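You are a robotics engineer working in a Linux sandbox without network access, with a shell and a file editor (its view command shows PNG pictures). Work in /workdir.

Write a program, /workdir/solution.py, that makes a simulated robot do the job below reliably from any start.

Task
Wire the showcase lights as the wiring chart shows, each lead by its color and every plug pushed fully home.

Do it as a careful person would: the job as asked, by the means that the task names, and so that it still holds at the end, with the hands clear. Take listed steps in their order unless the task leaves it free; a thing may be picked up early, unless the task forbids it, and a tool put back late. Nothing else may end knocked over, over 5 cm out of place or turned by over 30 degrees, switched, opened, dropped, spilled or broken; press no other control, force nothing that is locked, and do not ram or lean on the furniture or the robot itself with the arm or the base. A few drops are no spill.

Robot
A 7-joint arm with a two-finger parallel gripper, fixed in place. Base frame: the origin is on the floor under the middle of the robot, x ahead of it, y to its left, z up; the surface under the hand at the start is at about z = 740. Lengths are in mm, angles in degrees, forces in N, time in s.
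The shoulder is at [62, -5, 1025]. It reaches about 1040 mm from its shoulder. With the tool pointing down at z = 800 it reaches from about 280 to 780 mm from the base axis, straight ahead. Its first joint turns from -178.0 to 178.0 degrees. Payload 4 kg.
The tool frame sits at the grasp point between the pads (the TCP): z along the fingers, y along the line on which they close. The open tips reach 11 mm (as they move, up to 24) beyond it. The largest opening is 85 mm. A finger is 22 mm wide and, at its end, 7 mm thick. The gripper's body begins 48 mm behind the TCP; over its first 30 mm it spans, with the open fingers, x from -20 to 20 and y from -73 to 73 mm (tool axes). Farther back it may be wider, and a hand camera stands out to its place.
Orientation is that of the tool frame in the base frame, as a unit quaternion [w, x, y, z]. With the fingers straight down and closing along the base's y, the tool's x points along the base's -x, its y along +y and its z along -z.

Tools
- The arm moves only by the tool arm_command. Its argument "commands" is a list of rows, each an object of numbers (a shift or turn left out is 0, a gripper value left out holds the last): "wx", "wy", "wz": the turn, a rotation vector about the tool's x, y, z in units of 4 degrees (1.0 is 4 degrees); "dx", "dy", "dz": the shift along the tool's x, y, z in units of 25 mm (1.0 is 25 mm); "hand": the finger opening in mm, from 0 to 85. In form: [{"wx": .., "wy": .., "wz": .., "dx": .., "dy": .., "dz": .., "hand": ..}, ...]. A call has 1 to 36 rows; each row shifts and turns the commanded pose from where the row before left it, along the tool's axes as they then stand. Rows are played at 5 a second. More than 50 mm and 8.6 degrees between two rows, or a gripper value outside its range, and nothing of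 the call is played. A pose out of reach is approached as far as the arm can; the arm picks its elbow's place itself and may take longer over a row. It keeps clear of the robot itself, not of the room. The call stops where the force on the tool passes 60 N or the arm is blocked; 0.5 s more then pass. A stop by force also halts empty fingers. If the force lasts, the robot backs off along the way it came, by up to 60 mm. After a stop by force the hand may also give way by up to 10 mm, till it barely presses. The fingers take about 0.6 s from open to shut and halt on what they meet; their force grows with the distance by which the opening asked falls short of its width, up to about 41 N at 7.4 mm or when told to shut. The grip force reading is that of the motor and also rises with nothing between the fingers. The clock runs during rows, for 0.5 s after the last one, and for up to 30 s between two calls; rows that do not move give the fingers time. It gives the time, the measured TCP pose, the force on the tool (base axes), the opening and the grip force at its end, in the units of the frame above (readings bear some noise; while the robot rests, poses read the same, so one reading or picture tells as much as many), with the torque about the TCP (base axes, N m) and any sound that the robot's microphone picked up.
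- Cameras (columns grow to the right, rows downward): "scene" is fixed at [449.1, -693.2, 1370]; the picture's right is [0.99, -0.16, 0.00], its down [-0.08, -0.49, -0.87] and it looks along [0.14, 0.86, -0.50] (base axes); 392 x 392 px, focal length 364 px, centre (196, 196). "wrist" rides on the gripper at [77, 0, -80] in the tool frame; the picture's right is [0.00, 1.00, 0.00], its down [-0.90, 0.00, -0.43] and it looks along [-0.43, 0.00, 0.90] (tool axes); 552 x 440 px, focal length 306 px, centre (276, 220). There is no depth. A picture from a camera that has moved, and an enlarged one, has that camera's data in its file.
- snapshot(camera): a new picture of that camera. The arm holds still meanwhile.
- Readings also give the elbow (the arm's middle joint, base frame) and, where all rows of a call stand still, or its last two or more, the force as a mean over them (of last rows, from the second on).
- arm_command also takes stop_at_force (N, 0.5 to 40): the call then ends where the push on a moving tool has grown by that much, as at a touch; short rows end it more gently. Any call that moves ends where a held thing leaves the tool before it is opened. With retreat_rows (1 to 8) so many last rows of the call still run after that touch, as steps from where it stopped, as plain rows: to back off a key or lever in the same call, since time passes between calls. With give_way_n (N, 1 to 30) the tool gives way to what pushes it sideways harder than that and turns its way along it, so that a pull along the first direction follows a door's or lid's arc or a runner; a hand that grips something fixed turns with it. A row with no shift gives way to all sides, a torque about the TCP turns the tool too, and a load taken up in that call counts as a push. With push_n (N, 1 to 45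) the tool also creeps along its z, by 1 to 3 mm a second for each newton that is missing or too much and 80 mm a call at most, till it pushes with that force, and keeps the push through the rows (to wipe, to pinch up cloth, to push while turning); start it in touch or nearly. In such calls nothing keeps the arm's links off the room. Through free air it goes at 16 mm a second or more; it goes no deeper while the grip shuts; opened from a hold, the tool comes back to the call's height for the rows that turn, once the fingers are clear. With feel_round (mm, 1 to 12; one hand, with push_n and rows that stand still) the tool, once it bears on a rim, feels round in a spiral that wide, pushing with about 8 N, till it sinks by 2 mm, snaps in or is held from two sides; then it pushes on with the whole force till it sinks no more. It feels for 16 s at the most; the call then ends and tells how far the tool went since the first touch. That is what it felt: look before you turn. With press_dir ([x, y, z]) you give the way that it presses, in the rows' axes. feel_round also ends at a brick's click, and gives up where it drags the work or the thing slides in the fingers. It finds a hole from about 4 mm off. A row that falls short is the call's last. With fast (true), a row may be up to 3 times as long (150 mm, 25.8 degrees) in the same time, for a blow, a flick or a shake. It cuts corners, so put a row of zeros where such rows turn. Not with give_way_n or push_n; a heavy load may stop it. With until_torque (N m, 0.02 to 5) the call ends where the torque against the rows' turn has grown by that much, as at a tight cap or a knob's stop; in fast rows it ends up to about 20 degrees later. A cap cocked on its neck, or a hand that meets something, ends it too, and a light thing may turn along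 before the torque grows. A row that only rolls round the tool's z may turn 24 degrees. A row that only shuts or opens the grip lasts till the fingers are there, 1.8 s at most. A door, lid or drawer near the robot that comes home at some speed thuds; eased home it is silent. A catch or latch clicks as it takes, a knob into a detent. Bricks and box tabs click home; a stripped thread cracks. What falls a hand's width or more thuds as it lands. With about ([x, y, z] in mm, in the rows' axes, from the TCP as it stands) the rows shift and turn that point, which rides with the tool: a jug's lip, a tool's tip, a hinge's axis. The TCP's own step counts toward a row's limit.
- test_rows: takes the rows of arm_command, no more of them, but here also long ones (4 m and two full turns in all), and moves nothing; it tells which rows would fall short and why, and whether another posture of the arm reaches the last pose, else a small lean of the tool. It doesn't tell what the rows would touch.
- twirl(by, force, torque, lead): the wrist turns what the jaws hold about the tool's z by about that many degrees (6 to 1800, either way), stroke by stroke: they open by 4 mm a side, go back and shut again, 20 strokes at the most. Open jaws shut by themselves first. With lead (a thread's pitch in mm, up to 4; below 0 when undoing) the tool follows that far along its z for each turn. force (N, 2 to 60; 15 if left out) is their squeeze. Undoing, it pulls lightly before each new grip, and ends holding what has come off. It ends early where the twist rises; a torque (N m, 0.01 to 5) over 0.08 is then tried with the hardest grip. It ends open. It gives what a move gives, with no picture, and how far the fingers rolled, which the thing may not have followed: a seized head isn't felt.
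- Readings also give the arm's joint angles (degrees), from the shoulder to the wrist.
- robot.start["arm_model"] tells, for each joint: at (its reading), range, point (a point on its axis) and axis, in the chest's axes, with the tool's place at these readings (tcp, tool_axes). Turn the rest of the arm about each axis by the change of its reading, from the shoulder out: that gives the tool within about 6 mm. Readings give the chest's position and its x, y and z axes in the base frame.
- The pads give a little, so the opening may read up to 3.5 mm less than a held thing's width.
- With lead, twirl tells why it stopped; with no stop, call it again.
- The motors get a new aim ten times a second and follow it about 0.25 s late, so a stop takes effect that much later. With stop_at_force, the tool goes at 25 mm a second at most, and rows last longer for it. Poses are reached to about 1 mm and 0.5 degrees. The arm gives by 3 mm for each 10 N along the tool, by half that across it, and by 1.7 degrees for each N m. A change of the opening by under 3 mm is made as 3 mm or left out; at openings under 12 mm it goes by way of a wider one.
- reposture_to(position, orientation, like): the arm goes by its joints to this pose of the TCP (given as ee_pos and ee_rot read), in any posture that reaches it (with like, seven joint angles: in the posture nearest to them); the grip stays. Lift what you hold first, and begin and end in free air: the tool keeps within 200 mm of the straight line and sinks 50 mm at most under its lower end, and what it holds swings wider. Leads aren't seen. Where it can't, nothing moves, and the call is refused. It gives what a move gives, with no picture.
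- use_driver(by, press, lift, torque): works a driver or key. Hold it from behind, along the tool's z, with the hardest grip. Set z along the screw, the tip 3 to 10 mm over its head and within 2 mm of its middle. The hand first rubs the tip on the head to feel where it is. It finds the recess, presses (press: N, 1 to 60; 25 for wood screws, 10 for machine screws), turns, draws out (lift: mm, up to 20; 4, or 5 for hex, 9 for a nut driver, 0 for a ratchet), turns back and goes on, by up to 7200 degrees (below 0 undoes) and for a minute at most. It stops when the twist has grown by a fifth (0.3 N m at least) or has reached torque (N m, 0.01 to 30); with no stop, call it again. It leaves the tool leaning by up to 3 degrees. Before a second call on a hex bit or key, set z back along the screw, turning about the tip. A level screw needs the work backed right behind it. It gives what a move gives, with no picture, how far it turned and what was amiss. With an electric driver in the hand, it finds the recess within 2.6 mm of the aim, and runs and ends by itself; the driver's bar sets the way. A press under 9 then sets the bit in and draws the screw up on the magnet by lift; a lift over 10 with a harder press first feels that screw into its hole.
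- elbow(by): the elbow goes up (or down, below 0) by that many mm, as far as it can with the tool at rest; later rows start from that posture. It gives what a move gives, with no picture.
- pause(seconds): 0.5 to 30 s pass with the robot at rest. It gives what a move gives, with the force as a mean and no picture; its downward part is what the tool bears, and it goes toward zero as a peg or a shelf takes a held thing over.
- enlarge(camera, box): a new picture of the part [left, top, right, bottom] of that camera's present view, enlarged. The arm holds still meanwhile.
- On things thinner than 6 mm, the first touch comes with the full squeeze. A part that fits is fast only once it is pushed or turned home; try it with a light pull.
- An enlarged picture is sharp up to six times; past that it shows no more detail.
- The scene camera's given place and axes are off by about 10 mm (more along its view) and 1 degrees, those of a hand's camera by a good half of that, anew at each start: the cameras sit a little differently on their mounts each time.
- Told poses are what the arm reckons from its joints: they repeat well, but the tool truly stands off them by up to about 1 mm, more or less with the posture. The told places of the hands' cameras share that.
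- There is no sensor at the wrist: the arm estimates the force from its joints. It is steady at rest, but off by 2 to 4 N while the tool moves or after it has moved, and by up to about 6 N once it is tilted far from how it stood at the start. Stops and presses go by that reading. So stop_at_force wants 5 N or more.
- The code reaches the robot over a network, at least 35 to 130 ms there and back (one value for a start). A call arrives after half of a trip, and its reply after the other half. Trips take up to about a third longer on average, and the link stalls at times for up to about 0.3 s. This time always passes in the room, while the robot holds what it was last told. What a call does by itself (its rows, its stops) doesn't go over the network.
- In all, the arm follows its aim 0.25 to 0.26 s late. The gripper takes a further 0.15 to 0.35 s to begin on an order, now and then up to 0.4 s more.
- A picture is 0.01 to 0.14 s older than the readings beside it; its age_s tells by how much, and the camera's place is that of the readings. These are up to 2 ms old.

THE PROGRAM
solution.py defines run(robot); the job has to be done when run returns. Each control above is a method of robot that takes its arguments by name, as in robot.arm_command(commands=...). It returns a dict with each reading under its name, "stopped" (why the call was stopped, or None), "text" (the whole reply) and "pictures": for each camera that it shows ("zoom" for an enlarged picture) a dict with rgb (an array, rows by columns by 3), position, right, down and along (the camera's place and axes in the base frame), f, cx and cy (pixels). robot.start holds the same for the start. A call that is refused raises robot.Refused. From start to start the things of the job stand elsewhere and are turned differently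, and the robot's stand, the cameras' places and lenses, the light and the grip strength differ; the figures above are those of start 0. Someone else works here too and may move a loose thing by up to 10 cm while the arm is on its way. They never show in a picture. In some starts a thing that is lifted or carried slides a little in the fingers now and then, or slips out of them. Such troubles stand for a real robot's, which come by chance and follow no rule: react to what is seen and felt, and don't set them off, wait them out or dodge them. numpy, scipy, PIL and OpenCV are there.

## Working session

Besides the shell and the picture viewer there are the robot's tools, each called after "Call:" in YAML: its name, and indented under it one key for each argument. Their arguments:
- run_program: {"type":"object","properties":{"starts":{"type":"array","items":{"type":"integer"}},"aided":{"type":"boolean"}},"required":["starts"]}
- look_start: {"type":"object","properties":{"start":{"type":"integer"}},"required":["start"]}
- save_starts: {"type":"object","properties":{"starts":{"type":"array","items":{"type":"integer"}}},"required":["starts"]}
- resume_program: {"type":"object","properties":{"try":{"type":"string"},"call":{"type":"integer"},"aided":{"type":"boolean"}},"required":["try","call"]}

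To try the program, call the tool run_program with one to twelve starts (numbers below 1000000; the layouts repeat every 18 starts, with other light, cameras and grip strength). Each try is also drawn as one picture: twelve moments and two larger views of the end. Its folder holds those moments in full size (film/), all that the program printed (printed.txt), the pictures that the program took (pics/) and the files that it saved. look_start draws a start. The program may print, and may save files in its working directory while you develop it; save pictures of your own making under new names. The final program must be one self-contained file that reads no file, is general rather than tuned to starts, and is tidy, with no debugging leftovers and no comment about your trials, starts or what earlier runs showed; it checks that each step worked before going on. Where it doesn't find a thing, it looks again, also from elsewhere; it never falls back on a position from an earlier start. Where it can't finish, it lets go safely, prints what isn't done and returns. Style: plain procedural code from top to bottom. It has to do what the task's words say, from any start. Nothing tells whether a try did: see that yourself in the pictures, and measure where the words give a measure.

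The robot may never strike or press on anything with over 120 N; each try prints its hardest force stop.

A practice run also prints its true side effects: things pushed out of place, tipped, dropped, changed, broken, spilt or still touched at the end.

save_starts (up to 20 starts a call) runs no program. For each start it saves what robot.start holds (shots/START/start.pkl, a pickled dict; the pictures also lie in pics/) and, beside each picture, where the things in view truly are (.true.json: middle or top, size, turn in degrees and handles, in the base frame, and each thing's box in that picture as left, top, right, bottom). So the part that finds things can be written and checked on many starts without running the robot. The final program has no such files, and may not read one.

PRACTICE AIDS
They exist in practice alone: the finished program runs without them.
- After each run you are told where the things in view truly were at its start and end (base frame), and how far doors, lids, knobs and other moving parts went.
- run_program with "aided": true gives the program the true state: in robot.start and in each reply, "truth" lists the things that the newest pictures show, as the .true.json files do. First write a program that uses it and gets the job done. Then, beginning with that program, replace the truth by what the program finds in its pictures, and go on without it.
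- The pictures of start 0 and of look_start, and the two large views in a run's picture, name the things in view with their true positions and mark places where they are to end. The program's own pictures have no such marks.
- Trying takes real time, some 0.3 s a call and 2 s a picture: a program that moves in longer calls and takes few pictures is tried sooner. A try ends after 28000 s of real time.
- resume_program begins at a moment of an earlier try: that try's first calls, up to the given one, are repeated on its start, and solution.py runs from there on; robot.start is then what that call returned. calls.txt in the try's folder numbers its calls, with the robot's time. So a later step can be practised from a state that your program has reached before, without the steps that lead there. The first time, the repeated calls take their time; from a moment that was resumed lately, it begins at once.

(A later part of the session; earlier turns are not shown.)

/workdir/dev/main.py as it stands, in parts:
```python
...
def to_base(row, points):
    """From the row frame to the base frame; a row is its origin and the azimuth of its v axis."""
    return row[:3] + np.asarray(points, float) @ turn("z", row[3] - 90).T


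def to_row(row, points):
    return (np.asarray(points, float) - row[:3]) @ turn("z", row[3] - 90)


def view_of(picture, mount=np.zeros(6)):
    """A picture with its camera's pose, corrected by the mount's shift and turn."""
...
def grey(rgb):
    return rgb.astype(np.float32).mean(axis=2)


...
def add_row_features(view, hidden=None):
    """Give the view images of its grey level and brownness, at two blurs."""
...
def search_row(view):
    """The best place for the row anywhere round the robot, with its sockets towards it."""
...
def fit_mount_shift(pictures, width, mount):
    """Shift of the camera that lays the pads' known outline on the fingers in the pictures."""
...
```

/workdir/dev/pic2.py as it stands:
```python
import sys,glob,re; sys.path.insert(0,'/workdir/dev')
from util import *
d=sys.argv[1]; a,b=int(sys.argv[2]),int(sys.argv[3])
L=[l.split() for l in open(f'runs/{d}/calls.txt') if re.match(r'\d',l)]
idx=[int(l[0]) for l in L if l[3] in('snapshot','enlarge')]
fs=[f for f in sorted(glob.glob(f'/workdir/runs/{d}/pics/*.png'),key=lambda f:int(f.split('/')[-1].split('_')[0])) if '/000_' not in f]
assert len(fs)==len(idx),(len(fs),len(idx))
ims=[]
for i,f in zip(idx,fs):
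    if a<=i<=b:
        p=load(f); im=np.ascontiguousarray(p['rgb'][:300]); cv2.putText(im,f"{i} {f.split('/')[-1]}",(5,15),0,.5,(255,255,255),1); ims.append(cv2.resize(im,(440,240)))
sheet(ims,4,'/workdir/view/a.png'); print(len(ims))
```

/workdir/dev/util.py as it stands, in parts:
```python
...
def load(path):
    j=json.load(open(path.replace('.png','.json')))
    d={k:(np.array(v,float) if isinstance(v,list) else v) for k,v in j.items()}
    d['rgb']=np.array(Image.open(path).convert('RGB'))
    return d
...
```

View /workdir/view/a.png

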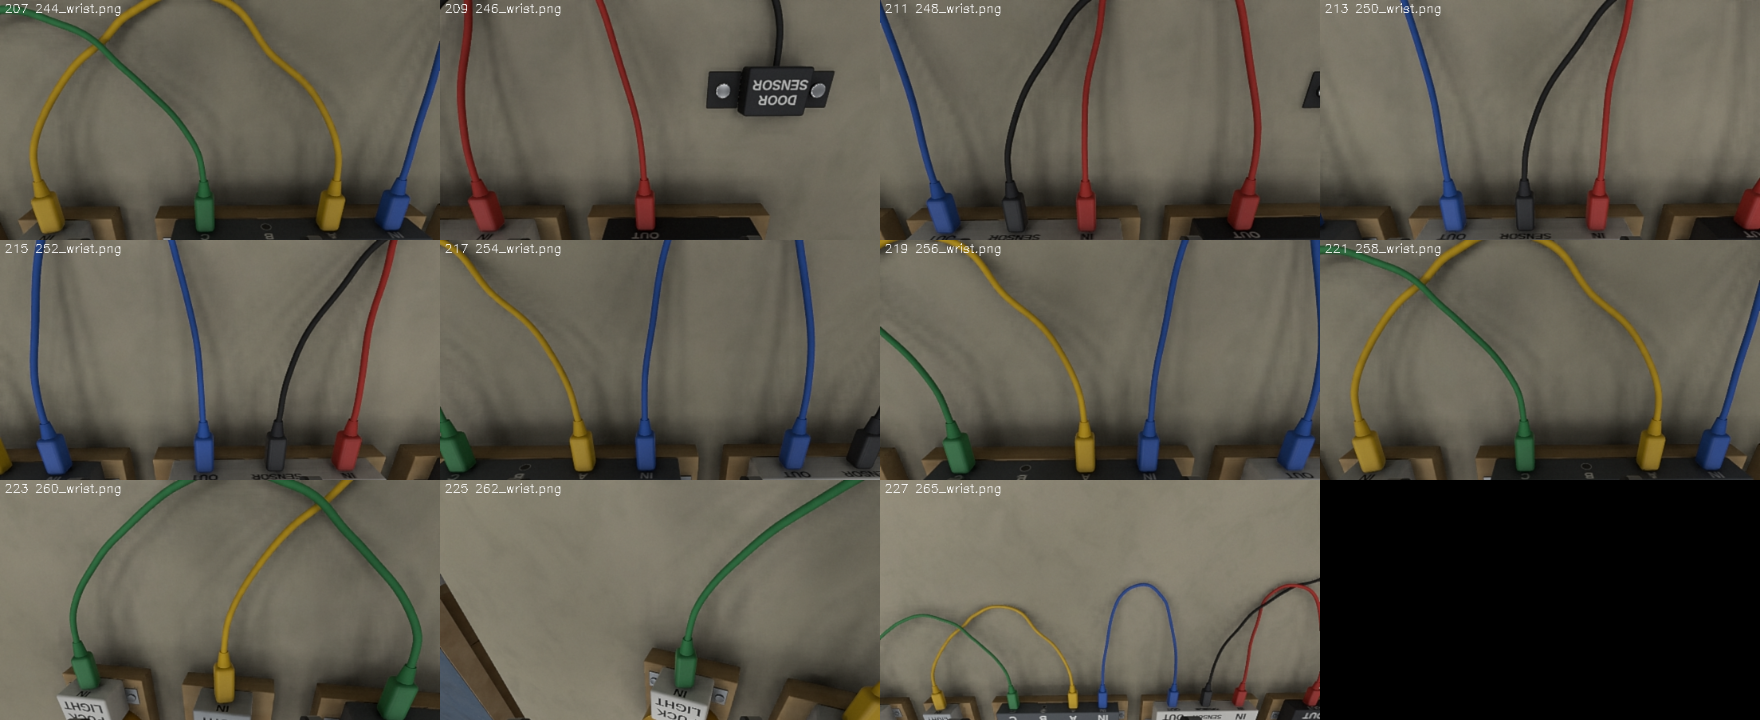

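Call:
run_program:
  starts: [6024,6025,6026,6027,6028,6029,81234,81235,81236,81237,81238,81239]

```text
start 6024: the program ran to its end; ended at 568 s after 275 calls; force stops 0; side effects: none; picture: runs/036_start6024/film.png
truly, at the start (base frame, mm): red lead middle [525.0, 185.0, 744.0]; red plug middle [544.0, 287.0, 746.0], turned -28.0 degrees; red plug middle [600.0, 257.0, 746.0], turned -28.0 degrees; blue lead middle [396.0, 137.0, 744.0]; blue plug middle [471.0, 209.0, 746.0], turned -64.0 degrees; blue plug middle [501.0, 149.0, 747.0], turned -65.0 degrees; yellow lead middle [541.0, -14.0, 744.0]; yellow plug middle [627.0, 44.0, 746.0], turned -74.0 degrees; yellow plug middle [645.0, -17.0, 746.0], turned -74.0 degrees; green lead middle [743.0, -78.0, 744.0]; green plug middle [756.0, 25.0, 746.0], turned -25.0 degrees; green plug middle [814.0, -3.0, 746.0], turned -25.0 degrees; sensor lead middle [317.0, 301.0, 743.0]; black plug middle [448.0, 286.0, 746.0], turned -42.0 degrees
truly, at the end (base frame, mm): red lead middle [425.0, 327.0, 758.0]; red plug middle [451.0, 437.0, 771.0], turned -45.0 degrees; red plug middle [529.0, 359.0, 771.0], turned -45.0 degrees; blue lead middle [568.0, 184.0, 757.0]; blue plug middle [599.0, 288.0, 771.0], turned -45.0 degrees; blue plug middle [673.0, 215.0, 771.0], turned -45.0 degrees; yellow lead middle [714.0, 53.0, 756.0]; yellow plug middle [704.0, 184.0, 771.0], turned -45.0 degrees; yellow plug middle [843.0, 44.0, 771.0], turned -45.0 degrees; green lead middle [796.0, -16.0, 763.0]; green plug middle [766.0, 121.0, 771.0], turned -45.0 degrees; green plug middle [918.0, -30.0, 771.0], turned -45.0 degrees; sensor lead middle [394.0, 319.0, 750.0]; black plug middle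 [566.0, 325.0, 771.0], turned -45.0 degrees
All leads are plugged in.

start 6025: the program ran to its end; ended at 426 s after 220 calls; force stops 0; side effects: none; picture: runs/036_start6025/film.png
truly, at the start (base frame, mm): red lead middle [354.0, 254.0, 744.0]; red plug middle [438.0, 317.0, 746.0], turned -71.0 degrees; red plug middle [458.0, 256.0, 746.0], turned -71.0 degrees; blue lead middle [419.0, 143.0, 744.0]; blue plug middle [507.0, 198.0, 746.0], turned -76.0 degrees; blue plug middle [523.0, 136.0, 746.0], turned -76.0 degrees; yellow lead middle [535.0, 6.0, 744.0]; yellow plug middle [575.0, 102.0, 746.0], turned -41.0 degrees; yellow plug middle [624.0, 61.0, 746.0], turned -41.0 degrees; green lead middle [687.0, 20.0, 744.0]; green plug middle [671.0, 122.0, 746.0], turned -9.0 degrees; green plug middle [734.0, 112.0, 746.0], turned -9.0 degrees; sensor lead middle [284.0, 353.0, 743.0]; black plug middle [410.0, 372.0, 746.0], turned -37.0 degrees
truly, at the end (base frame, mm): red lead middle [388.0, 363.0, 758.0]; red plug middle [416.0, 472.0, 771.0], turned -45.0 degrees; red plug middle [493.0, 394.0, 771.0], turned -45.0 degrees; blue lead middle [532.0, 220.0, 757.0]; blue plug middle [564.0, 324.0, 771.0], turned -45.0 degrees; blue plug middle [638.0, 250.0, 771.0], turned -45.0 degrees; yellow lead middle [680.0, 86.0, 756.0]; yellow plug middle [669.0, 219.0, 771.0], turned -44.0 degrees; yellow plug middle [808.0, 80.0, 771.0], turned -45.0 degrees; green lead middle [747.0, 29.0, 756.0]; green plug middle [731.0, 157.0, 770.0], turned -45.0 degrees; green plug middle [882.0, 5.0, 771.0], turned -45.0 degrees; sensor lead middle [359.0, 354.0, 750.0]; black plug middle [530.0, 361.0, 771.0], turned -45.0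 degrees; wiring chart middle [703.0, 524.0, 873.0], turned -36.0 degrees
All leads are plugged in.

start 6026: the program ran to its end; ended at 434 s after 224 calls; force stops 0; side effects: none; picture: runs/036_start6026/film.png
truly, at the start (base frame, mm): red lead middle [408.0, 247.0, 744.0]; red plug middle [485.0, 318.0, 746.0], turned -65.0 degrees; red plug middle [512.0, 260.0, 746.0], turned -65.0 degrees; blue lead middle [468.0, 89.0, 744.0]; blue plug middle [549.0, 154.0, 746.0], turned -69.0 degrees; blue plug middle [572.0, 95.0, 746.0], turned -69.0 degrees; yellow lead middle [557.0, -47.0, 744.0]; yellow plug middle [607.0, 45.0, 746.0], turned -46.0 degrees; yellow plug middle [651.0, -1.0, 746.0], turned -46.0 degrees; green lead middle [664.0, -12.0, 744.0]; green plug middle [749.0, 48.0, 746.0], turned -73.0 degrees; green plug middle [768.0, -14.0, 746.0], turned -73.0 degrees; sensor lead middle [288.0, 296.0, 743.0]; black plug middle [410.0, 343.0, 746.0], turned -44.0 degrees
truly, at the end (base frame, mm): red lead middle [389.0, 292.0, 757.0]; red plug middle [416.0, 401.0, 771.0], turned -45.0 degrees; red plug middle [493.0, 324.0, 771.0], turned -45.0 degrees; blue lead middle [533.0, 148.0, 757.0]; blue plug middle [564.0, 253.0, 771.0], turned -45.0 degrees; blue plug middle [638.0, 179.0, 771.0], turned -45.0 degrees; yellow lead middle [681.0, 15.0, 756.0]; yellow plug middle [669.0, 148.0, 771.0], turned -44.0 degrees; yellow plug middle [808.0, 9.0, 771.0], turned -45.0 degrees; green lead middle [747.0, -42.0, 757.0]; green plug middle [731.0, 86.0, 771.0], turned -45.0 degrees; green plug middle [882.0, -65.0, 771.0], turned -45.0 degrees; sensor lead middle [359.0, 283.0, 750.0]; black plug middle [530.0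, 290.0, 771.0], turned -45.0 degrees; wiring chart middle [742.0, 376.0, 873.0], turned -40.0 degrees
All leads are plugged in.

start 6027: the program ran to its end; ended at 408 s after 211 calls; force stops 0; side effects: none; picture: runs/036_start6027/film.png
truly, at the start (base frame, mm): red lead middle [378.0, -198.0, 744.0]; red plug middle [450.0, -122.0, 746.0], turned -62.0 degrees; red plug middle [481.0, -179.0, 746.0], turned -62.0 degrees; blue lead middle [332.0, -278.0, 744.0]; blue plug middle [429.0, -240.0, 747.0], turned -86.0 degrees; blue plug middle [433.0, -304.0, 746.0], turned -87.0 degrees; yellow lead middle [418.0, -556.0, 744.0]; yellow plug middle [475.0, -469.0, 746.0], turned -51.0 degrees; yellow plug middle [516.0, -519.0, 746.0], turned -51.0 degrees; green lead middle [225.0, -467.0, 740.0]; green plug middle [326.0, -446.0, 746.0], turned -96.0 degrees; green plug middle [319.0, -510.0, 746.0], turned -96.0 degrees; sensor lead middle [354.0, 1.0, 743.0]; black plug middle [464.0, -70.0, 746.0], turned -86.0 degrees
truly, at the end (base frame, mm): red lead middle [431.0, -68.0, 758.0]; red plug middle [528.0, -10.0, 771.0], turned -90.0 degrees; red plug middle [528.0, -120.0, 771.0], turned -90.0 degrees; blue lead middle [431.0, -272.0, 757.0]; blue plug middle [528.0, -220.0, 771.0], turned -90.0 degrees; blue plug middle [528.0, -324.0, 771.0], turned -90.0 degrees; yellow lead middle [442.0, -467.0, 757.0]; yellow plug middle [528.0, -368.0, 771.0], turned -89.0 degrees; yellow plug middle [528.0, -565.0, 771.0], turned -90.0 degrees; green lead middle [446.0, -562.0, 761.0]; green plug middle [528.0, -456.0, 771.0], turned -90.0 degrees; green plug middle [528.0, -670.0, 771.0], turned -90.0 degrees; sensor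 lead middle [404.0, -54.0, 750.0]; black plug middle [530.0, -170.0, 771.0], turned -90.0 degrees
All leads are plugged in.

start 6028: the program ran to its end; ended at 446 s after 221 calls; force stops 0; side effects: none; picture: runs/036_start6028/film.png
truly, at the start (base frame, mm): red lead middle [487.0, 195.0, 744.0]; red plug middle [545.0, 282.0, 746.0], turned -52.0 degrees; red plug middle [585.0, 231.0, 746.0], turned -52.0 degrees; blue lead middle [667.0, 53.0, 744.0]; blue plug middle [694.0, 154.0, 746.0], turned -33.0 degrees; blue plug middle [748.0, 120.0, 746.0], turned -33.0 degrees; yellow lead middle [497.0, -32.0, 741.0]; yellow plug middle [551.0, 57.0, 746.0], turned -49.0 degrees; yellow plug middle [593.0, 8.0, 746.0], turned -49.0 degrees; green lead middle [675.0, -205.0, 741.0]; green plug middle [679.0, -102.0, 746.0], turned -20.0 degrees; green plug middle [739.0, -124.0, 746.0], turned -20.0 degrees; sensor lead middle [359.0, 296.0, 743.0]; black plug middle [485.0, 340.0, 746.0], turned -49.0 degrees
truly, at the end (base frame, mm): red lead middle [460.0, 292.0, 758.0]; red plug middle [486.0, 401.0, 771.0], turned -45.0 degrees; red plug middle [564.0, 324.0, 771.0], turned -45.0 degrees; blue lead middle [603.0, 148.0, 756.0]; blue plug middle [635.0, 253.0, 771.0], turned -45.0 degrees; blue plug middle [708.0, 179.0, 770.0], turned -45.0 degrees; yellow lead middle [752.0, 16.0, 756.0]; yellow plug middle [739.0, 148.0, 771.0], turned -45.0 degrees; yellow plug middle [879.0, 9.0, 771.0], turned -45.0 degrees; green lead middle [819.0, -48.0, 761.0]; green plug middle [802.0, 86.0, 771.0], turned -45.0 degrees; green plug middle [953.0, -65.0, 771.0], turned -45.0 degrees; sensor lead middle [430.0, 283.0,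 749.0]; black plug middle [601.0, 290.0, 771.0], turned -45.0 degrees
All leads are plugged in.

start 6029: the program ran to its end; ended at 508 s after 254 calls; force stops 0; side effects: none; picture: runs/036_start6029/film.png
truly, at the start (base frame, mm): red lead middle [500.0, 145.0, 744.0]; red plug middle [527.0, 246.0, 746.0], turned -33.0 degrees; red plug middle [581.0, 211.0, 746.0], turned -33.0 degrees; blue lead middle [428.0, 57.0, 744.0]; blue plug middle [480.0, 147.0, 746.0], turned -48.0 degrees; blue plug middle [523.0, 100.0, 746.0], turned -48.0 degrees; yellow lead middle [575.0, -104.0, 744.0]; yellow plug middle [600.0, -3.0, 746.0], turned -32.0 degrees; yellow plug middle [654.0, -37.0, 746.0], turned -32.0 degrees; green lead middle [697.0, -182.0, 744.0]; green plug middle [716.0, -81.0, 746.0], turned -29.0 degrees; green plug middle [773.0, -112.0, 746.0], turned -29.0 degrees; sensor lead middle [319.0, 229.0, 743.0]; black plug middle [450.0, 214.0, 746.0], turned -41.0 degrees
truly, at the end (base frame, mm): red lead middle [423.0, 257.0, 758.0]; red plug middle [451.0, 366.0, 771.0], turned -45.0 degrees; red plug middle [529.0, 288.0, 771.0], turned -45.0 degrees; blue lead middle [568.0, 113.0, 757.0]; blue plug middle [599.0, 218.0, 771.0], turned -45.0 degrees; blue plug middle [673.0, 144.0, 771.0], turned -45.0 degrees; yellow lead middle [713.0, -18.0, 756.0]; yellow plug middle [704.0, 113.0, 770.0], turned -45.0 degrees; yellow plug middle [843.0, -26.0, 771.0], turned -45.0 degrees; green lead middle [785.0, -82.0, 757.0]; green plug middle [766.0, 51.0, 771.0], turned -45.0 degrees; green plug middle [918.0, -101.0, 771.0], turned -45.0 degrees; sensor lead middle [394.0, 248.0, 750.0]; black plug middle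 [566.0, 255.0, 771.0], turned -45.0 degrees; wiring chart middle [744.0, 382.0, 873.0], turned -61.0 degrees
All leads are plugged in.

start 81234: the program ran to its end; ended at 393 s after 202 calls; force stops 0; side effects: none; picture: runs/036_start81234/film.png
truly, at the start (base frame, mm): red lead middle [440.0, 119.0, 744.0]; red plug middle [492.0, 209.0, 746.0], turned -48.0 degrees; red plug middle [535.0, 162.0, 746.0], turned -48.0 degrees; blue lead middle [527.0, 86.0, 744.0]; blue plug middle [593.0, 166.0, 746.0], turned -57.0 degrees; blue plug middle [627.0, 112.0, 746.0], turned -57.0 degrees; yellow lead middle [576.0, -85.0, 744.0]; yellow plug middle [658.0, -21.0, 746.0], turned -70.0 degrees; yellow plug middle [680.0, -82.0, 746.0], turned -70.0 degrees; green lead middle [691.0, -80.0, 744.0]; green plug middle [713.0, 22.0, 746.0], turned -30.0 degrees; green plug middle [769.0, -11.0, 746.0], turned -30.0 degrees; sensor lead middle [331.0, 250.0, 743.0]; black plug middle [465.0, 277.0, 746.0], turned -39.0 degrees
truly, at the end (base frame, mm): red lead middle [423.0, 257.0, 758.0]; red plug middle [451.0, 366.0, 771.0], turned -45.0 degrees; red plug middle [529.0, 288.0, 771.0], turned -45.0 degrees; blue lead middle [568.0, 112.0, 757.0]; blue plug middle [599.0, 218.0, 771.0], turned -45.0 degrees; blue plug middle [673.0, 144.0, 771.0], turned -45.0 degrees; yellow lead middle [716.0, -20.0, 756.0]; yellow plug middle [704.0, 113.0, 771.0], turned -44.0 degrees; yellow plug middle [843.0, -26.0, 771.0], turned -45.0 degrees; green lead middle [783.0, -77.0, 757.0]; green plug middle [766.0, 51.0, 771.0], turned -45.0 degrees; green plug middle [918.0, -101.0, 771.0], turned -45.0 degrees; sensor lead middle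 [394.0, 249.0, 750.0]; black plug middle [566.0, 255.0, 771.0], turned -45.0 degrees; wiring chart middle [804.0, 325.0, 873.0], turned -55.0 degrees
All leads are plugged in.

start 81235: the program ran to its end; ended at 435 s after 215 calls; force stops 0; side effects: none; picture: runs/036_start81235/film.png
truly, at the start (base frame, mm): red lead middle [415.0, 179.0, 744.0]; red plug middle [491.0, 251.0, 746.0], turned -65.0 degrees; red plug middle [519.0, 193.0, 746.0], turned -65.0 degrees; blue lead middle [527.0, 68.0, 744.0]; blue plug middle [558.0, 168.0, 746.0], turned -35.0 degrees; blue plug middle [610.0, 132.0, 746.0], turned -35.0 degrees; yellow lead middle [519.0, -90.0, 743.0]; yellow plug middle [544.0, 11.0, 746.0], turned -32.0 degrees; yellow plug middle [598.0, -23.0, 746.0], turned -32.0 degrees; green lead middle [718.0, -179.0, 744.0]; green plug middle [720.0, -75.0, 746.0], turned -19.0 degrees; green plug middle [780.0, -96.0, 746.0], turned -19.0 degrees; sensor lead middle [276.0, 276.0, 743.0]; black plug middle [402.0, 281.0, 746.0], turned -45.0 degrees
truly, at the end (base frame, mm): red lead middle [389.0, 292.0, 758.0]; red plug middle [416.0, 401.0, 771.0], turned -45.0 degrees; red plug middle [493.0, 324.0, 771.0], turned -45.0 degrees; blue lead middle [532.0, 148.0, 757.0]; blue plug middle [564.0, 253.0, 771.0], turned -45.0 degrees; blue plug middle [638.0, 179.0, 771.0], turned -45.0 degrees; yellow lead middle [678.0, 18.0, 756.0]; yellow plug middle [669.0, 148.0, 771.0], turned -45.0 degrees; yellow plug middle [808.0, 9.0, 771.0], turned -45.0 degrees; green lead middle [749.0, -48.0, 760.0]; green plug middle [731.0, 86.0, 771.0], turned -45.0 degrees; green plug middle [882.0, -65.0, 771.0], turned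 -45.0 degrees; sensor lead middle [360.0, 283.0, 750.0]; black plug middle [530.0, 290.0, 771.0], turned -45.0 degrees; wiring chart middle [697.0, 443.0, 873.0], turned -29.0 degrees
All leads are plugged in.

start 81236: the program ran to its end; ended at 443 s after 227 calls; force stops 0; side effects: none; picture: runs/036_start81236/film.png
truly, at the start (base frame, mm): red lead middle [472.0, 250.0, 744.0]; red plug middle [502.0, 352.0, 746.0], turned -33.0 degrees; red plug middle [553.0, 314.0, 746.0], turned -32.0 degrees; blue lead middle [535.0, 202.0, 745.0]; blue plug middle [635.0, 238.0, 746.0], turned -84.0 degrees; blue plug middle [630.0, 196.0, 746.0], turned -71.0 degrees; yellow lead middle [525.0, 14.0, 744.0]; yellow plug middle [581.0, 102.0, 746.0], turned -50.0 degrees; yellow plug middle [622.0, 53.0, 746.0], turned -50.0 degrees; green lead middle [604.0, -94.0, 743.0]; green plug middle [678.0, -21.0, 746.0], turned -63.0 degrees; green plug middle [707.0, -78.0, 746.0], turned -63.0 degrees; sensor lead middle [281.0, 351.0, 743.0]; black plug middle [414.0, 359.0, 746.0], turned -50.0 degrees
truly, at the end (base frame, mm): red lead middle [389.0, 363.0, 758.0]; red plug middle [416.0, 472.0, 771.0], turned -45.0 degrees; red plug middle [493.0, 394.0, 771.0], turned -45.0 degrees; blue lead middle [532.0, 219.0, 757.0]; blue plug middle [564.0, 324.0, 771.0], turned -45.0 degrees; blue plug middle [638.0, 250.0, 771.0], turned -45.0 degrees; yellow lead middle [678.0, 88.0, 756.0]; yellow plug middle [669.0, 219.0, 771.0], turned -45.0 degrees; yellow plug middle [808.0, 80.0, 771.0], turned -45.0 degrees; green lead middle [749.0, 22.0, 761.0]; green plug middle [731.0, 157.0, 771.0], turned -45.0 degrees; green plug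 middle [882.0, 5.0, 771.0], turned -45.0 degrees; sensor lead middle [359.0, 354.0, 750.0]; black plug middle [530.0, 361.0, 771.0], turned -45.0 degrees
All leads are plugged in.

start 81237: the program ran to its end; ended at 390 s after 202 calls; force stops 0; side effects: none; picture: runs/036_start81237/film.png
truly, at the start (base frame, mm): red lead middle [290.0, 202.0, 744.0]; red plug middle [341.0, 293.0, 746.0], turned -48.0 degrees; red plug middle [385.0, 245.0, 746.0], turned -48.0 degrees; blue lead middle [410.0, 191.0, 744.0]; blue plug middle [438.0, 291.0, 746.0], turned -33.0 degrees; blue plug middle [491.0, 256.0, 746.0], turned -33.0 degrees; yellow lead middle [463.0, 99.0, 744.0]; yellow plug middle [559.0, 141.0, 746.0], turned -84.0 degrees; yellow plug middle [566.0, 78.0, 746.0], turned -84.0 degrees; green lead middle [514.0, -74.0, 743.0]; green plug middle [602.0, -19.0, 746.0], turned -76.0 degrees; green plug middle [618.0, -81.0, 746.0], turned -76.0 degrees; sensor lead middle [207.0, 349.0, 743.0]; black plug middle [336.0, 357.0, 746.0], turned -46.0 degrees
truly, at the end (base frame, mm): red lead middle [318.0, 363.0, 758.0]; red plug middle [345.0, 472.0, 771.0], turned -45.0 degrees; red plug middle [423.0, 394.0, 771.0], turned -45.0 degrees; blue lead middle [462.0, 219.0, 757.0]; blue plug middle [493.0, 324.0, 771.0], turned -45.0 degrees; blue plug middle [567.0, 250.0, 771.0], turned -45.0 degrees; yellow lead middle [607.0, 89.0, 757.0]; yellow plug middle [598.0, 219.0, 771.0], turned -45.0 degrees; yellow plug middle [737.0, 80.0, 771.0], turned -45.0 degrees; green lead middle [678.0, 23.0, 760.0]; green plug middle [660.0, 157.0, 771.0], turned -45.0 degrees; green plug middle [812.0, 5.0, 771.0],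 turned -45.0 degrees; sensor lead middle [289.0, 354.0, 750.0]; black plug middle [460.0, 361.0, 771.0], turned -45.0 degrees; wiring chart middle [609.0, 536.0, 873.0], turned -39.0 degrees
All leads are plugged in.

start 81238: the program ran to its end; ended at 481 s after 250 calls; force stops 0; side effects: none; picture: runs/036_start81238/film.png
truly, at the start (base frame, mm): red lead middle [427.0, 204.0, 744.0]; red plug middle [491.0, 286.0, 746.0], turned -56.0 degrees; red plug middle [527.0, 233.0, 746.0], turned -56.0 degrees; blue lead middle [454.0, 69.0, 744.0]; blue plug middle [517.0, 152.0, 746.0], turned -55.0 degrees; blue plug middle [553.0, 100.0, 747.0], turned -55.0 degrees; yellow lead middle [563.0, 87.0, 743.0]; yellow plug middle [613.0, 181.0, 746.0], turned -77.0 degrees; yellow plug middle [627.0, 119.0, 746.0], turned -77.0 degrees; green lead middle [733.0, -176.0, 744.0]; green plug middle [716.0, -74.0, 746.0], turned -8.0 degrees; green plug middle [779.0, -83.0, 746.0], turned -8.0 degrees; sensor lead middle [291.0, 290.0, 743.0]; black plug middle [424.0, 322.0, 746.0], turned -45.0 degrees
truly, at the end (base frame, mm): red lead middle [388.0, 292.0, 758.0]; red plug middle [416.0, 401.0, 771.0], turned -45.0 degrees; red plug middle [493.0, 324.0, 771.0], turned -45.0 degrees; blue lead middle [532.0, 148.0, 757.0]; blue plug middle [564.0, 253.0, 771.0], turned -45.0 degrees; blue plug middle [638.0, 179.0, 771.0], turned -45.0 degrees; yellow lead middle [696.0, 15.0, 757.0]; yellow plug middle [669.0, 148.0, 771.0], turned -45.0 degrees; yellow plug middle [808.0, 9.0, 771.0], turned -45.0 degrees; green lead middle [749.0, -48.0, 759.0]; green plug middle [731.0, 86.0, 771.0], turned -45.0 degrees; green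 plug middle [882.0, -65.0, 771.0], turned -45.0 degrees; sensor lead middle [359.0, 283.0, 750.0]; black plug middle [530.0, 290.0, 771.0], turned -45.0 degrees
All leads are plugged in.

start 81239: the program ran to its end; ended at 437 s after 215 calls; force stops 0; side effects: none; picture: runs/036_start81239/film.png
truly, at the start (base frame, mm): red lead middle [341.0, -113.0, 744.0]; red plug middle [445.0, -127.0, 746.0], turned -115.0 degrees; red plug middle [418.0, -185.0, 746.0], turned -115.0 degrees; blue lead middle [307.0, -284.0, 745.0]; blue plug middle [405.0, -247.0, 746.0], turned -87.0 degrees; blue plug middle [408.0, -312.0, 746.0], turned -87.0 degrees; yellow lead middle [338.0, -347.0, 744.0]; yellow plug middle [439.0, -369.0, 746.0], turned -120.0 degrees; yellow plug middle [408.0, -425.0, 746.0], turned -120.0 degrees; green lead middle [322.0, -552.0, 744.0]; green plug middle [401.0, -484.0, 746.0], turned -67.0 degrees; green plug middle [426.0, -544.0, 746.0], turned -67.0 degrees; sensor lead middle [346.0, 56.0, 743.0]; black plug middle [447.0, -3.0, 746.0], turned -82.0 degrees; wiring chart middle [759.0, -206.0, 873.0], turned -110.0 degrees
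truly, at the end (base frame, mm): red lead middle [431.0, -19.0, 758.0]; red plug middle [528.0, 40.0, 771.0], turned -90.0 degrees; red plug middle [528.0, -70.0, 771.0], turned -90.0 degrees; blue lead middle [431.0, -222.0, 757.0]; blue plug middle [528.0, -170.0, 771.0], turned -90.0 degrees; blue plug middle [528.0, -274.0, 771.0], turned -90.0 degrees; yellow lead middle [442.0, -417.0, 757.0]; yellow plug middle [528.0, -318.0, 771.0], turned -90.0 degrees; yellow plug middle [528.0, -515.0, 771.0], turned -90.0 degrees; green lead middle [446.0, -514.0, 760.0]; green plug middle [528.0, -406.0, 771.0], turned -90.0 degrees; green plug middle [528.0, -620.0, 771.0], turned -90.0 degrees; sensor lead middle [404.0, -5.0, 750.0]; black plug middle [530.0, -120.0, 771.0], turned -90.0 degrees; wiring chart middle [759.0, -206.0, 873.0], turned -110.0 degrees
All leads are plugged in.
```

```bash
cd /workdir; cat > dev/pat.py <<'E'
import sys,glob,re
for d in [d for p in sys.argv[1:] for d in sorted(glob.glob(f'runs/{p}*'))]:
    L=[l.split() for l in open(d+'/calls.txt') if re.match(r'\d',l)]
    s=''.join({'arm_command':'m','snapshot':'S','enlarge':'E','reposture_to':'R'}[l[3]] for l in L)
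    out='';i=0
    pats=[('mSmmmEmEmmmmmmS','[plug]'),('mSmmmEmmmmm','[park]')]
    while i<len(s):
        for p,n in pats:
            if s.startswith(p,i): out+=n; i+=len(p); break
        else:
            if s.startswith('mS',i): out+='.'; i+=2
            else:
                if not out[-1:] in 'mESR' or not out: out+=f'<{i+1}>'
                out+=s[i]; i+=1
    print(d[5:],out.replace('[plug]','P').replace('[park]','k'))
E
python3 dev/pat.py 035 036
```

```text
035_start6012 <1>mRmRm..........P.P..P.P..P..P.P.P.P..........
035_start6013 <1>mRmRm..........P.P..P.P..P.k..P.P.P.P..........
035_start6014 <1>mRmRm..........P.P...<64>mmmmm..<73>mmmm.<79>mmmmmm.P.P..P..P.P.P.P..........
035_start6015 <1>mRmRm..........P.P..P.P..P..P.P.P.P..........
035_start6016 <1>mRmRm..........P.P.k.........<89>mmmmmm.P.P..P.k..P.P.P.P..........
035_start6017 <1>mRmRm..........P.P..P.P..P.k..P.P.P.P..........
035_start6018 <1>mRmRm..........P.P.k..P.P....<115>mmmmmm.P..P.P.P.P..........
035_start6019 <1>mRmRm..........P.P..P.P..P..P.P...P.P..........
035_start6020 <1>mRmRm..........P.P..P.P..P..P.P...P.P..........
035_start6021 <1>mRmRm.........k..P.P..P.P..P.k..P.P.P.P..........
035_start6022 <1>mRmRm.........k..P.P..P.P..P..P.P.P.P..........
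035_start6023 <1>mRmRm..........P.P.k..P.P..P.k..P.P.P..<196>mmmmm.P..........
036_start6024 <1>mRmRm.........k.k..P.P..P.P..P.k..P.P..<192>mmmm.<198>mmmmmm.P......<233>mmmmmm.P..........
036_start6025 <1>mRmRm..........P.P..P.P..P..P.P.P..<170>mmmmm..<179>mmmmm.P..........
036_start6026 <1>mRmRm...........<28>mmmmm.P.P..P.P..P.k..P.P.P.P..........
036_start6027 <1>mRmRm..........P.P..P.P..P...<119>mmmmm.P.P.P.P..........
036_start6028 <1>mRmRm..........P.P..P.P..P...P.k.P...P.P..........
036_start6029 <1>mRmRm.........k.k.k..P.P..P.P..P.k..P.P.P.P..........
036_start81234 <1>mRmRm..........P.P..P.P..P..P.P.P.P..........
036_start81235 <1>mRmRm..........P.P..P.P..P.k..P.P.P.P..........
036_start81236 <1>mRmRm..........P.P...<64>mmmmm..<73>mmmm.<79>mmmmmm.P.P..P..P.P.P.P..........
036_start81237 <1>mRmRm..........P.P..P.P..P..P.P.P.P..........
036_start81238 <1>mRmRm..........P.P.k.........<89>mmmmmm.P.P..P.k..P.P.P.P..........
036_start81239 <1>mRmRm..........P.P..P.P..P.k..P.P.P.P..........
```

```bash
cd /workdir; python3 dev/pic2.py 036_start6024 186 242; cp view/a.png view/b.png; python3 dev/pic2.py 035_start6014 58 90
```

```text
17
8
```

View /workdir/view/a.png

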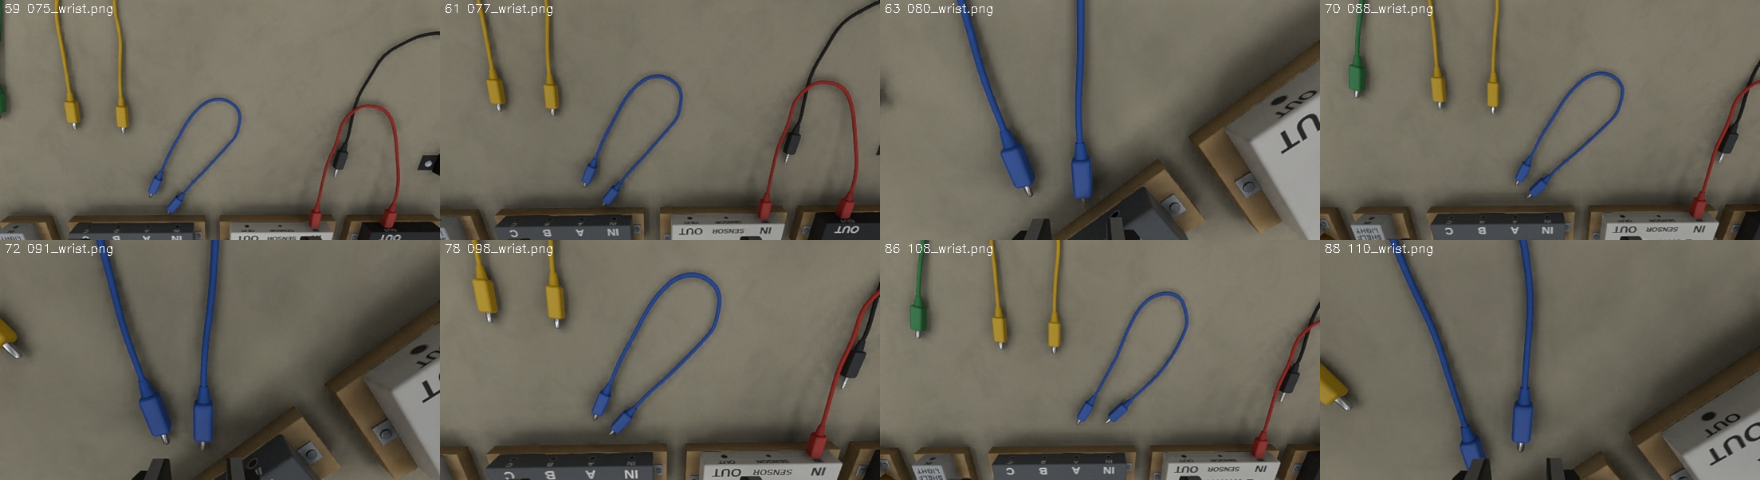

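View /workdir/view/b.png

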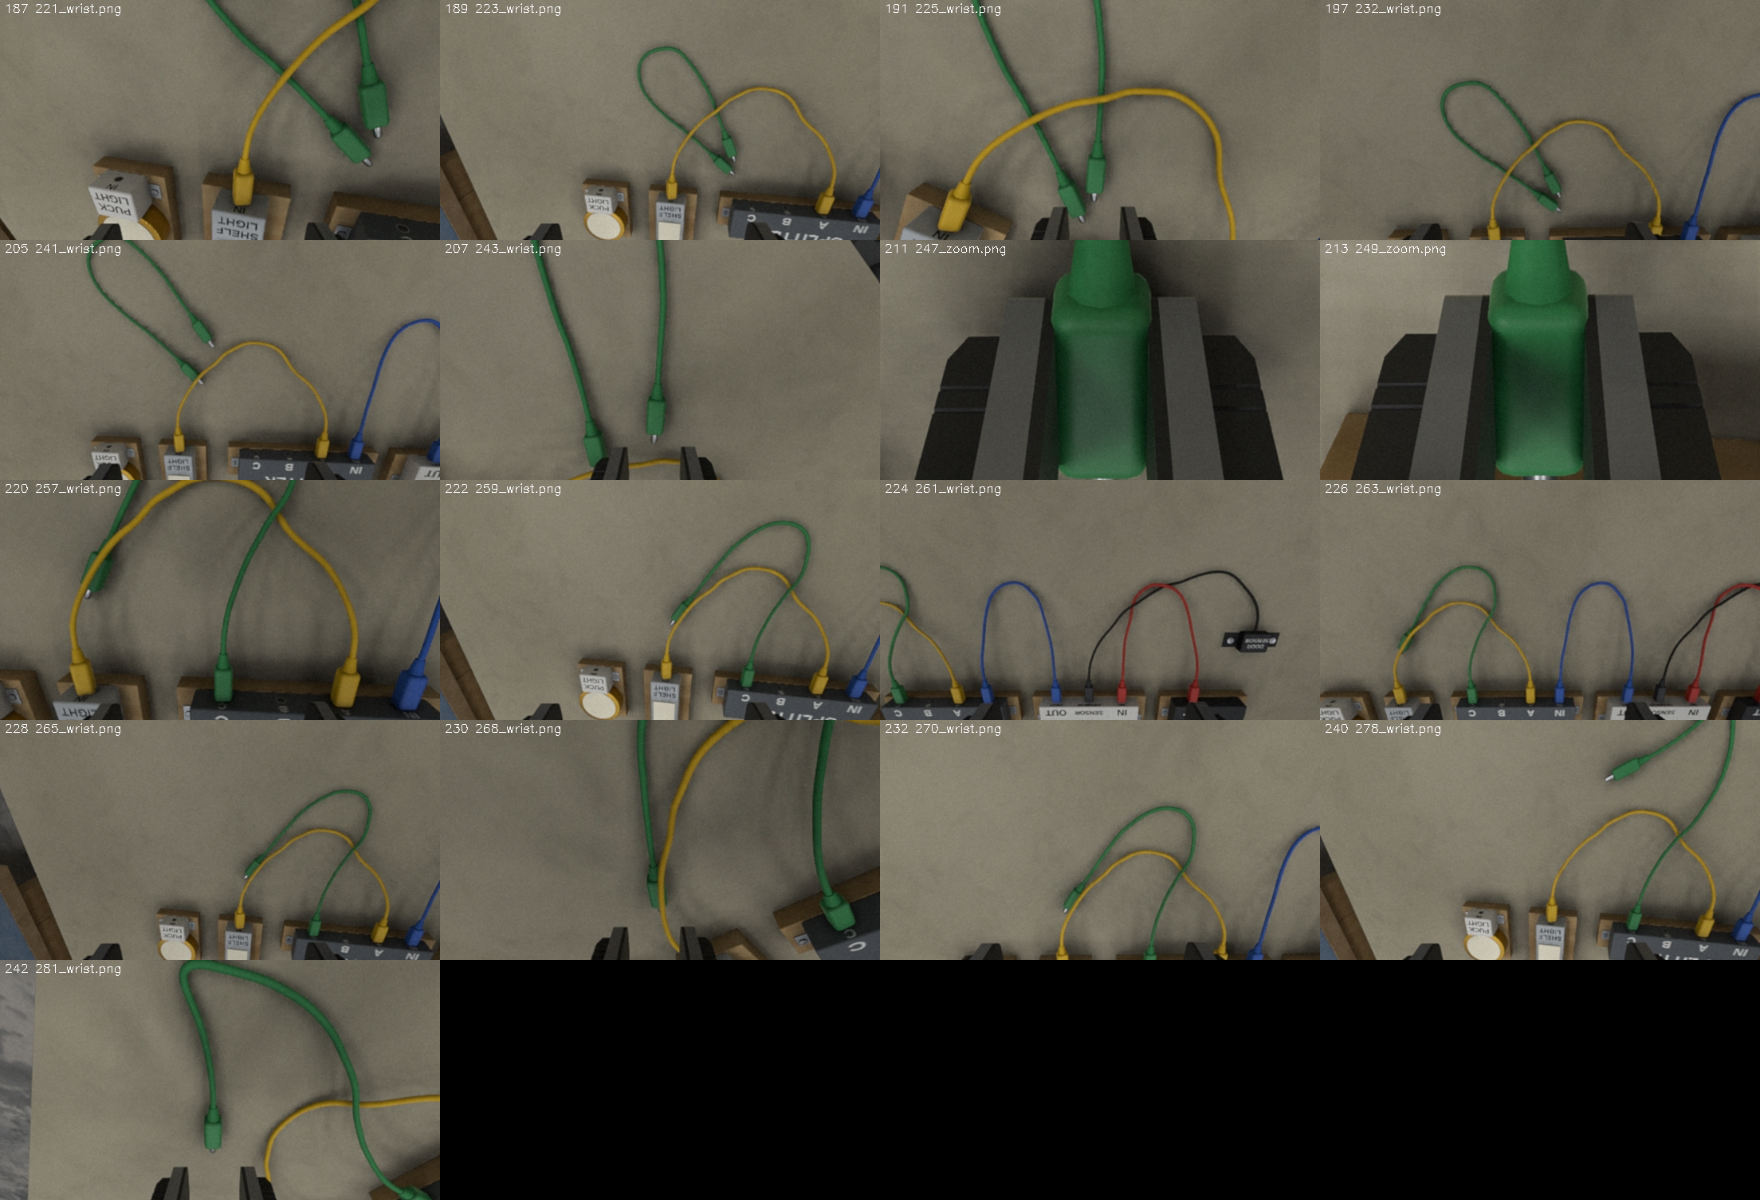

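Call:
save_starts:
  starts: [9100,9101,9102,9103,9104,9105,9106,9107,9108,9109,9110,9111,9112,9113,9114,9115,9116,9117,9118,9119]

```text
shots/9100: start.pkl, pics/000_scene.true.json, pics/000_wrist.true.json
shots/9101: start.pkl, pics/000_scene.true.json, pics/000_wrist.true.json
shots/9102: start.pkl, pics/000_scene.true.json, pics/000_wrist.true.json
shots/9103: start.pkl, pics/000_scene.true.json, pics/000_wrist.true.json
shots/9104: start.pkl, pics/000_scene.true.json, pics/000_wrist.true.json
shots/9105: start.pkl, pics/000_scene.true.json, pics/000_wrist.true.json
shots/9106: start.pkl, pics/000_scene.true.json, pics/000_wrist.true.json
shots/9107: start.pkl, pics/000_scene.true.json, pics/000_wrist.true.json
shots/9108: start.pkl, pics/000_scene.true.json, pics/000_wrist.true.json
shots/9109: start.pkl, pics/000_scene.true.json, pics/000_wrist.true.json
shots/9110: start.pkl, pics/000_scene.true.json, pics/000_wrist.true.json
shots/9111: start.pkl, pics/000_scene.true.json, pics/000_wrist.true.json
shots/9112: start.pkl, pics/000_scene.true.json, pics/000_wrist.true.json
shots/9113: start.pkl, pics/000_scene.true.json, pics/000_wrist.true.json
shots/9114: start.pkl, pics/000_scene.true.json, pics/000_wrist.true.json
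shots/9115: start.pkl, pics/000_scene.true.json, pics/000_wrist.true.json
shots/9116: start.pkl, pics/000_scene.true.json, pics/000_wrist.true.json
shots/9117: start.pkl, pics/000_scene.true.json, pics/000_wrist.true.json
shots/9118: start.pkl, pics/000_scene.true.json, pics/000_wrist.true.json
shots/9119: start.pkl, pics/000_scene.true.json, pics/000_wrist.true.json
```

Call:
save_starts:
  starts: [9120,9121,9122,9123,9124,9125,9126,9127,9128,9129,9130,9131,9132,9133,9134,9135,9136,9137,9138,9139]

```text
shots/9120: start.pkl, pics/000_scene.true.json, pics/000_wrist.true.json
shots/9121: start.pkl, pics/000_scene.true.json, pics/000_wrist.true.json
shots/9122: start.pkl, pics/000_scene.true.json, pics/000_wrist.true.json
shots/9123: start.pkl, pics/000_scene.true.json, pics/000_wrist.true.json
shots/9124: start.pkl, pics/000_scene.true.json, pics/000_wrist.true.json
shots/9125: start.pkl, pics/000_scene.true.json, pics/000_wrist.true.json
shots/9126: start.pkl, pics/000_scene.true.json, pics/000_wrist.true.json
shots/9127: start.pkl, pics/000_scene.true.json, pics/000_wrist.true.json
shots/9128: start.pkl, pics/000_scene.true.json, pics/000_wrist.true.json
shots/9129: start.pkl, pics/000_scene.true.json, pics/000_wrist.true.json
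shots/9130: start.pkl, pics/000_scene.true.json, pics/000_wrist.true.json
shots/9131: start.pkl, pics/000_scene.true.json, pics/000_wrist.true.json
shots/9132: start.pkl, pics/000_scene.true.json, pics/000_wrist.true.json
shots/9133: start.pkl, pics/000_scene.true.json, pics/000_wrist.true.json
shots/9134: start.pkl, pics/000_scene.true.json, pics/000_wrist.true.json
shots/9135: start.pkl, pics/000_scene.true.json, pics/000_wrist.true.json
shots/9136: start.pkl, pics/000_scene.true.json, pics/000_wrist.true.json
shots/9137: start.pkl, pics/000_scene.true.json, pics/000_wrist.true.json
shots/9138: start.pkl, pics/000_scene.true.json, pics/000_wrist.true.json
shots/9139: start.pkl, pics/000_scene.true.json, pics/000_wrist.true.json
```

Call:
save_starts:
  starts: [9140,9141,9142,9143,9144,9145,9146,9147,9148,9149,9150,9151,9152,9153,9154,9155,9156,9157,9158,9159]

```text
shots/9140: start.pkl, pics/000_scene.true.json, pics/000_wrist.true.json
shots/9141: start.pkl, pics/000_scene.true.json, pics/000_wrist.true.json
shots/9142: start.pkl, pics/000_scene.true.json, pics/000_wrist.true.json
shots/9143: start.pkl, pics/000_scene.true.json, pics/000_wrist.true.json
shots/9144: start.pkl, pics/000_scene.true.json, pics/000_wrist.true.json
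shots/9145: start.pkl, pics/000_scene.true.json, pics/000_wrist.true.json
shots/9146: start.pkl, pics/000_scene.true.json, pics/000_wrist.true.json
shots/9147: start.pkl, pics/000_scene.true.json, pics/000_wrist.true.json
shots/9148: start.pkl, pics/000_scene.true.json, pics/000_wrist.true.json
shots/9149: start.pkl, pics/000_scene.true.json, pics/000_wrist.true.json
shots/9150: start.pkl, pics/000_scene.true.json, pics/000_wrist.true.json
shots/9151: start.pkl, pics/000_scene.true.json, pics/000_wrist.true.json
shots/9152: start.pkl, pics/000_scene.true.json, pics/000_wrist.true.json
shots/9153: start.pkl, pics/000_scene.true.json, pics/000_wrist.true.json
shots/9154: start.pkl, pics/000_scene.true.json, pics/000_wrist.true.json
shots/9155: start.pkl, pics/000_scene.true.json, pics/000_wrist.true.json
shots/9156: start.pkl, pics/000_scene.true.json, pics/000_wrist.true.json
shots/9157: start.pkl, pics/000_scene.true.json, pics/000_wrist.true.json
shots/9158: start.pkl, pics/000_scene.true.json, pics/000_wrist.true.json
shots/9159: start.pkl, pics/000_scene.true.json, pics/000_wrist.true.json
```

```bash
cd /workdir; cat > dev/t29.py <<'E'
"""screen saved starts: scene search, told camera place, finger fit, picture level and grain"""
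import sys,pickle,glob,os; sys.path.insert(0,'/workdir/dev')
import numpy as np,cv2, final as m
from scipy.spatial.transform import Rotation
from multiprocessing import Pool
np.set_printoptions(suppress=True,linewidth=200)
ROWS={0:(461.3,376.3,45),1:(426,411.5,45),2:(426,482,45),3:(355,482,45),4:(426,411.5,45),5:(542,40,0),6:(426,482,45),7:(496,411.5,45),8:(461,376,45),9:(60,542,90),10:(461,447,45),11:(390,447,45),12:(461,447,45),13:(426,482,45),14:(426,411.5,45),15:(542,-10,0),16:(496,411.5,45),17:(461,376,45)}
def one(n):
    s=pickle.load(open(f'shots/{n}/start.pkl','rb')); p=s['pictures']['wrist']
    score,row=m.search_row(m.add_row_features(m.view_of(s['pictures']['scene'])))
    x,y,a=ROWS[n%18]; true=np.array([x,y,772.3,a]); err=m.to_row(true,m.to_base(row,[330,0,0]))-[330,0,0]
    w,x,y,z=s['ee_rot']; R=Rotation.from_quat([x,y,z,w]).as_matrix()
    told=R.T@(p['position']-s['ee_pos'])-m.CAMERA_AT
    sh=m.fit_mount_shift([p],s['width'],np.zeros(6))
    g=m.grey(p['rgb']); grain=np.median(abs(g-cv2.GaussianBlur(g,(0,0),1.5))[:200])
    return np.r_[n,score,err[:2],row[3]-a,told,sh,np.median(p['rgb'][:200].reshape(-1,3),0),grain]
if __name__=='__main__':
    N=[int(f.split('/')[1]) for f in glob.glob('shots/*/start.pkl')]; N=sorted(n for n in N if n>=5000)
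    with Pool(2) as p: T=np.array(p.map(one,N))
    np.save('dev/screen.npy',T)
    names='n score eu ev eyaw tx ty tz right down along r g b grain'.split()
    for k in range(1,15):
        o=np.argsort(T[:,k]); print(names[k],[(int(T[i,0]),round(float(T[i,k]),2)) for i in np.r_[o[:3],o[-3:]]])
E
time python3 dev/t29.py
```

```text
score [(5011, 0.6), (9131, 0.61), (9132, 0.62), (9123, 0.85), (9139, 0.85), (5019, 0.87)]
eu [(9133, -41.73), (9108, -40.51), (5011, -31.27), (9125, 32.38), (9119, 44.3), (9116, 46.52)]
ev [(9116, -36.37), (9140, -29.34), (5003, -23.32), (5014, 27.77), (9102, 28.25), (9138, 32.13)]
eyaw [(9115, -2.0), (5015, -1.0), (5010, -1.0), (9144, 1.0), (9157, 1.0), (9159, 1.0)]
tx [(9151, -2.15), (5012, -1.16), (9106, -1.0), (9159, 1.1), (9143, 1.4), (9102, 2.76)]
ty [(9157, -1.0), (9138, -0.95), (9148, -0.91), (9117, 0.87), (9125, 0.9), (5006, 0.91)]
tz [(9135, -2.1), (5012, -2.05), (5005, -2.0), (9106, -0.2), (9115, 1.0), (9151, 2.75)]
right [(9131, -9.25), (9140, -7.0), (9142, -6.0), (5011, 6.5), (9103, 7.17), (9111, 8.42)]
down [(9111, -7.84), (9100, -5.5), (9154, -5.5), (9102, 7.75), (9157, 7.92), (9142, 8.42)]
along [(9151, -15.0), (9106, -14.88), (9118, -14.76), (9113, 11.75), (5010, 12.63), (9114, 14.75)]
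r [(5019, 77.0), (9148, 82.0), (5001, 87.0), (9153, 145.0), (5010, 147.0), (5017, 160.0)]
g [(5019, 76.0), (9148, 81.0), (5001, 85.0), (9153, 141.0), (5010, 143.0), (5017, 151.0)]
b [(5019, 74.0), (9121, 77.0), (9148, 78.0), (5010, 123.0), (9133, 125.0), (5017, 133.0)]
grain [(9116, 0.55), (9128, 0.56), (9143, 0.58), (9130, 1.58), (9159, 1.6), (9158, 1.64)]
real	2m2.839s
user	3m23.286s
sys	0m23.684s
```

```bash
cd /workdir; cmp solution.py dev/final_v035.py && echo "solution.py = final_v035"; ls runs | tail -3
```

```text
solution.py = final_v035
036_start81237
036_start81238
036_start81239
```

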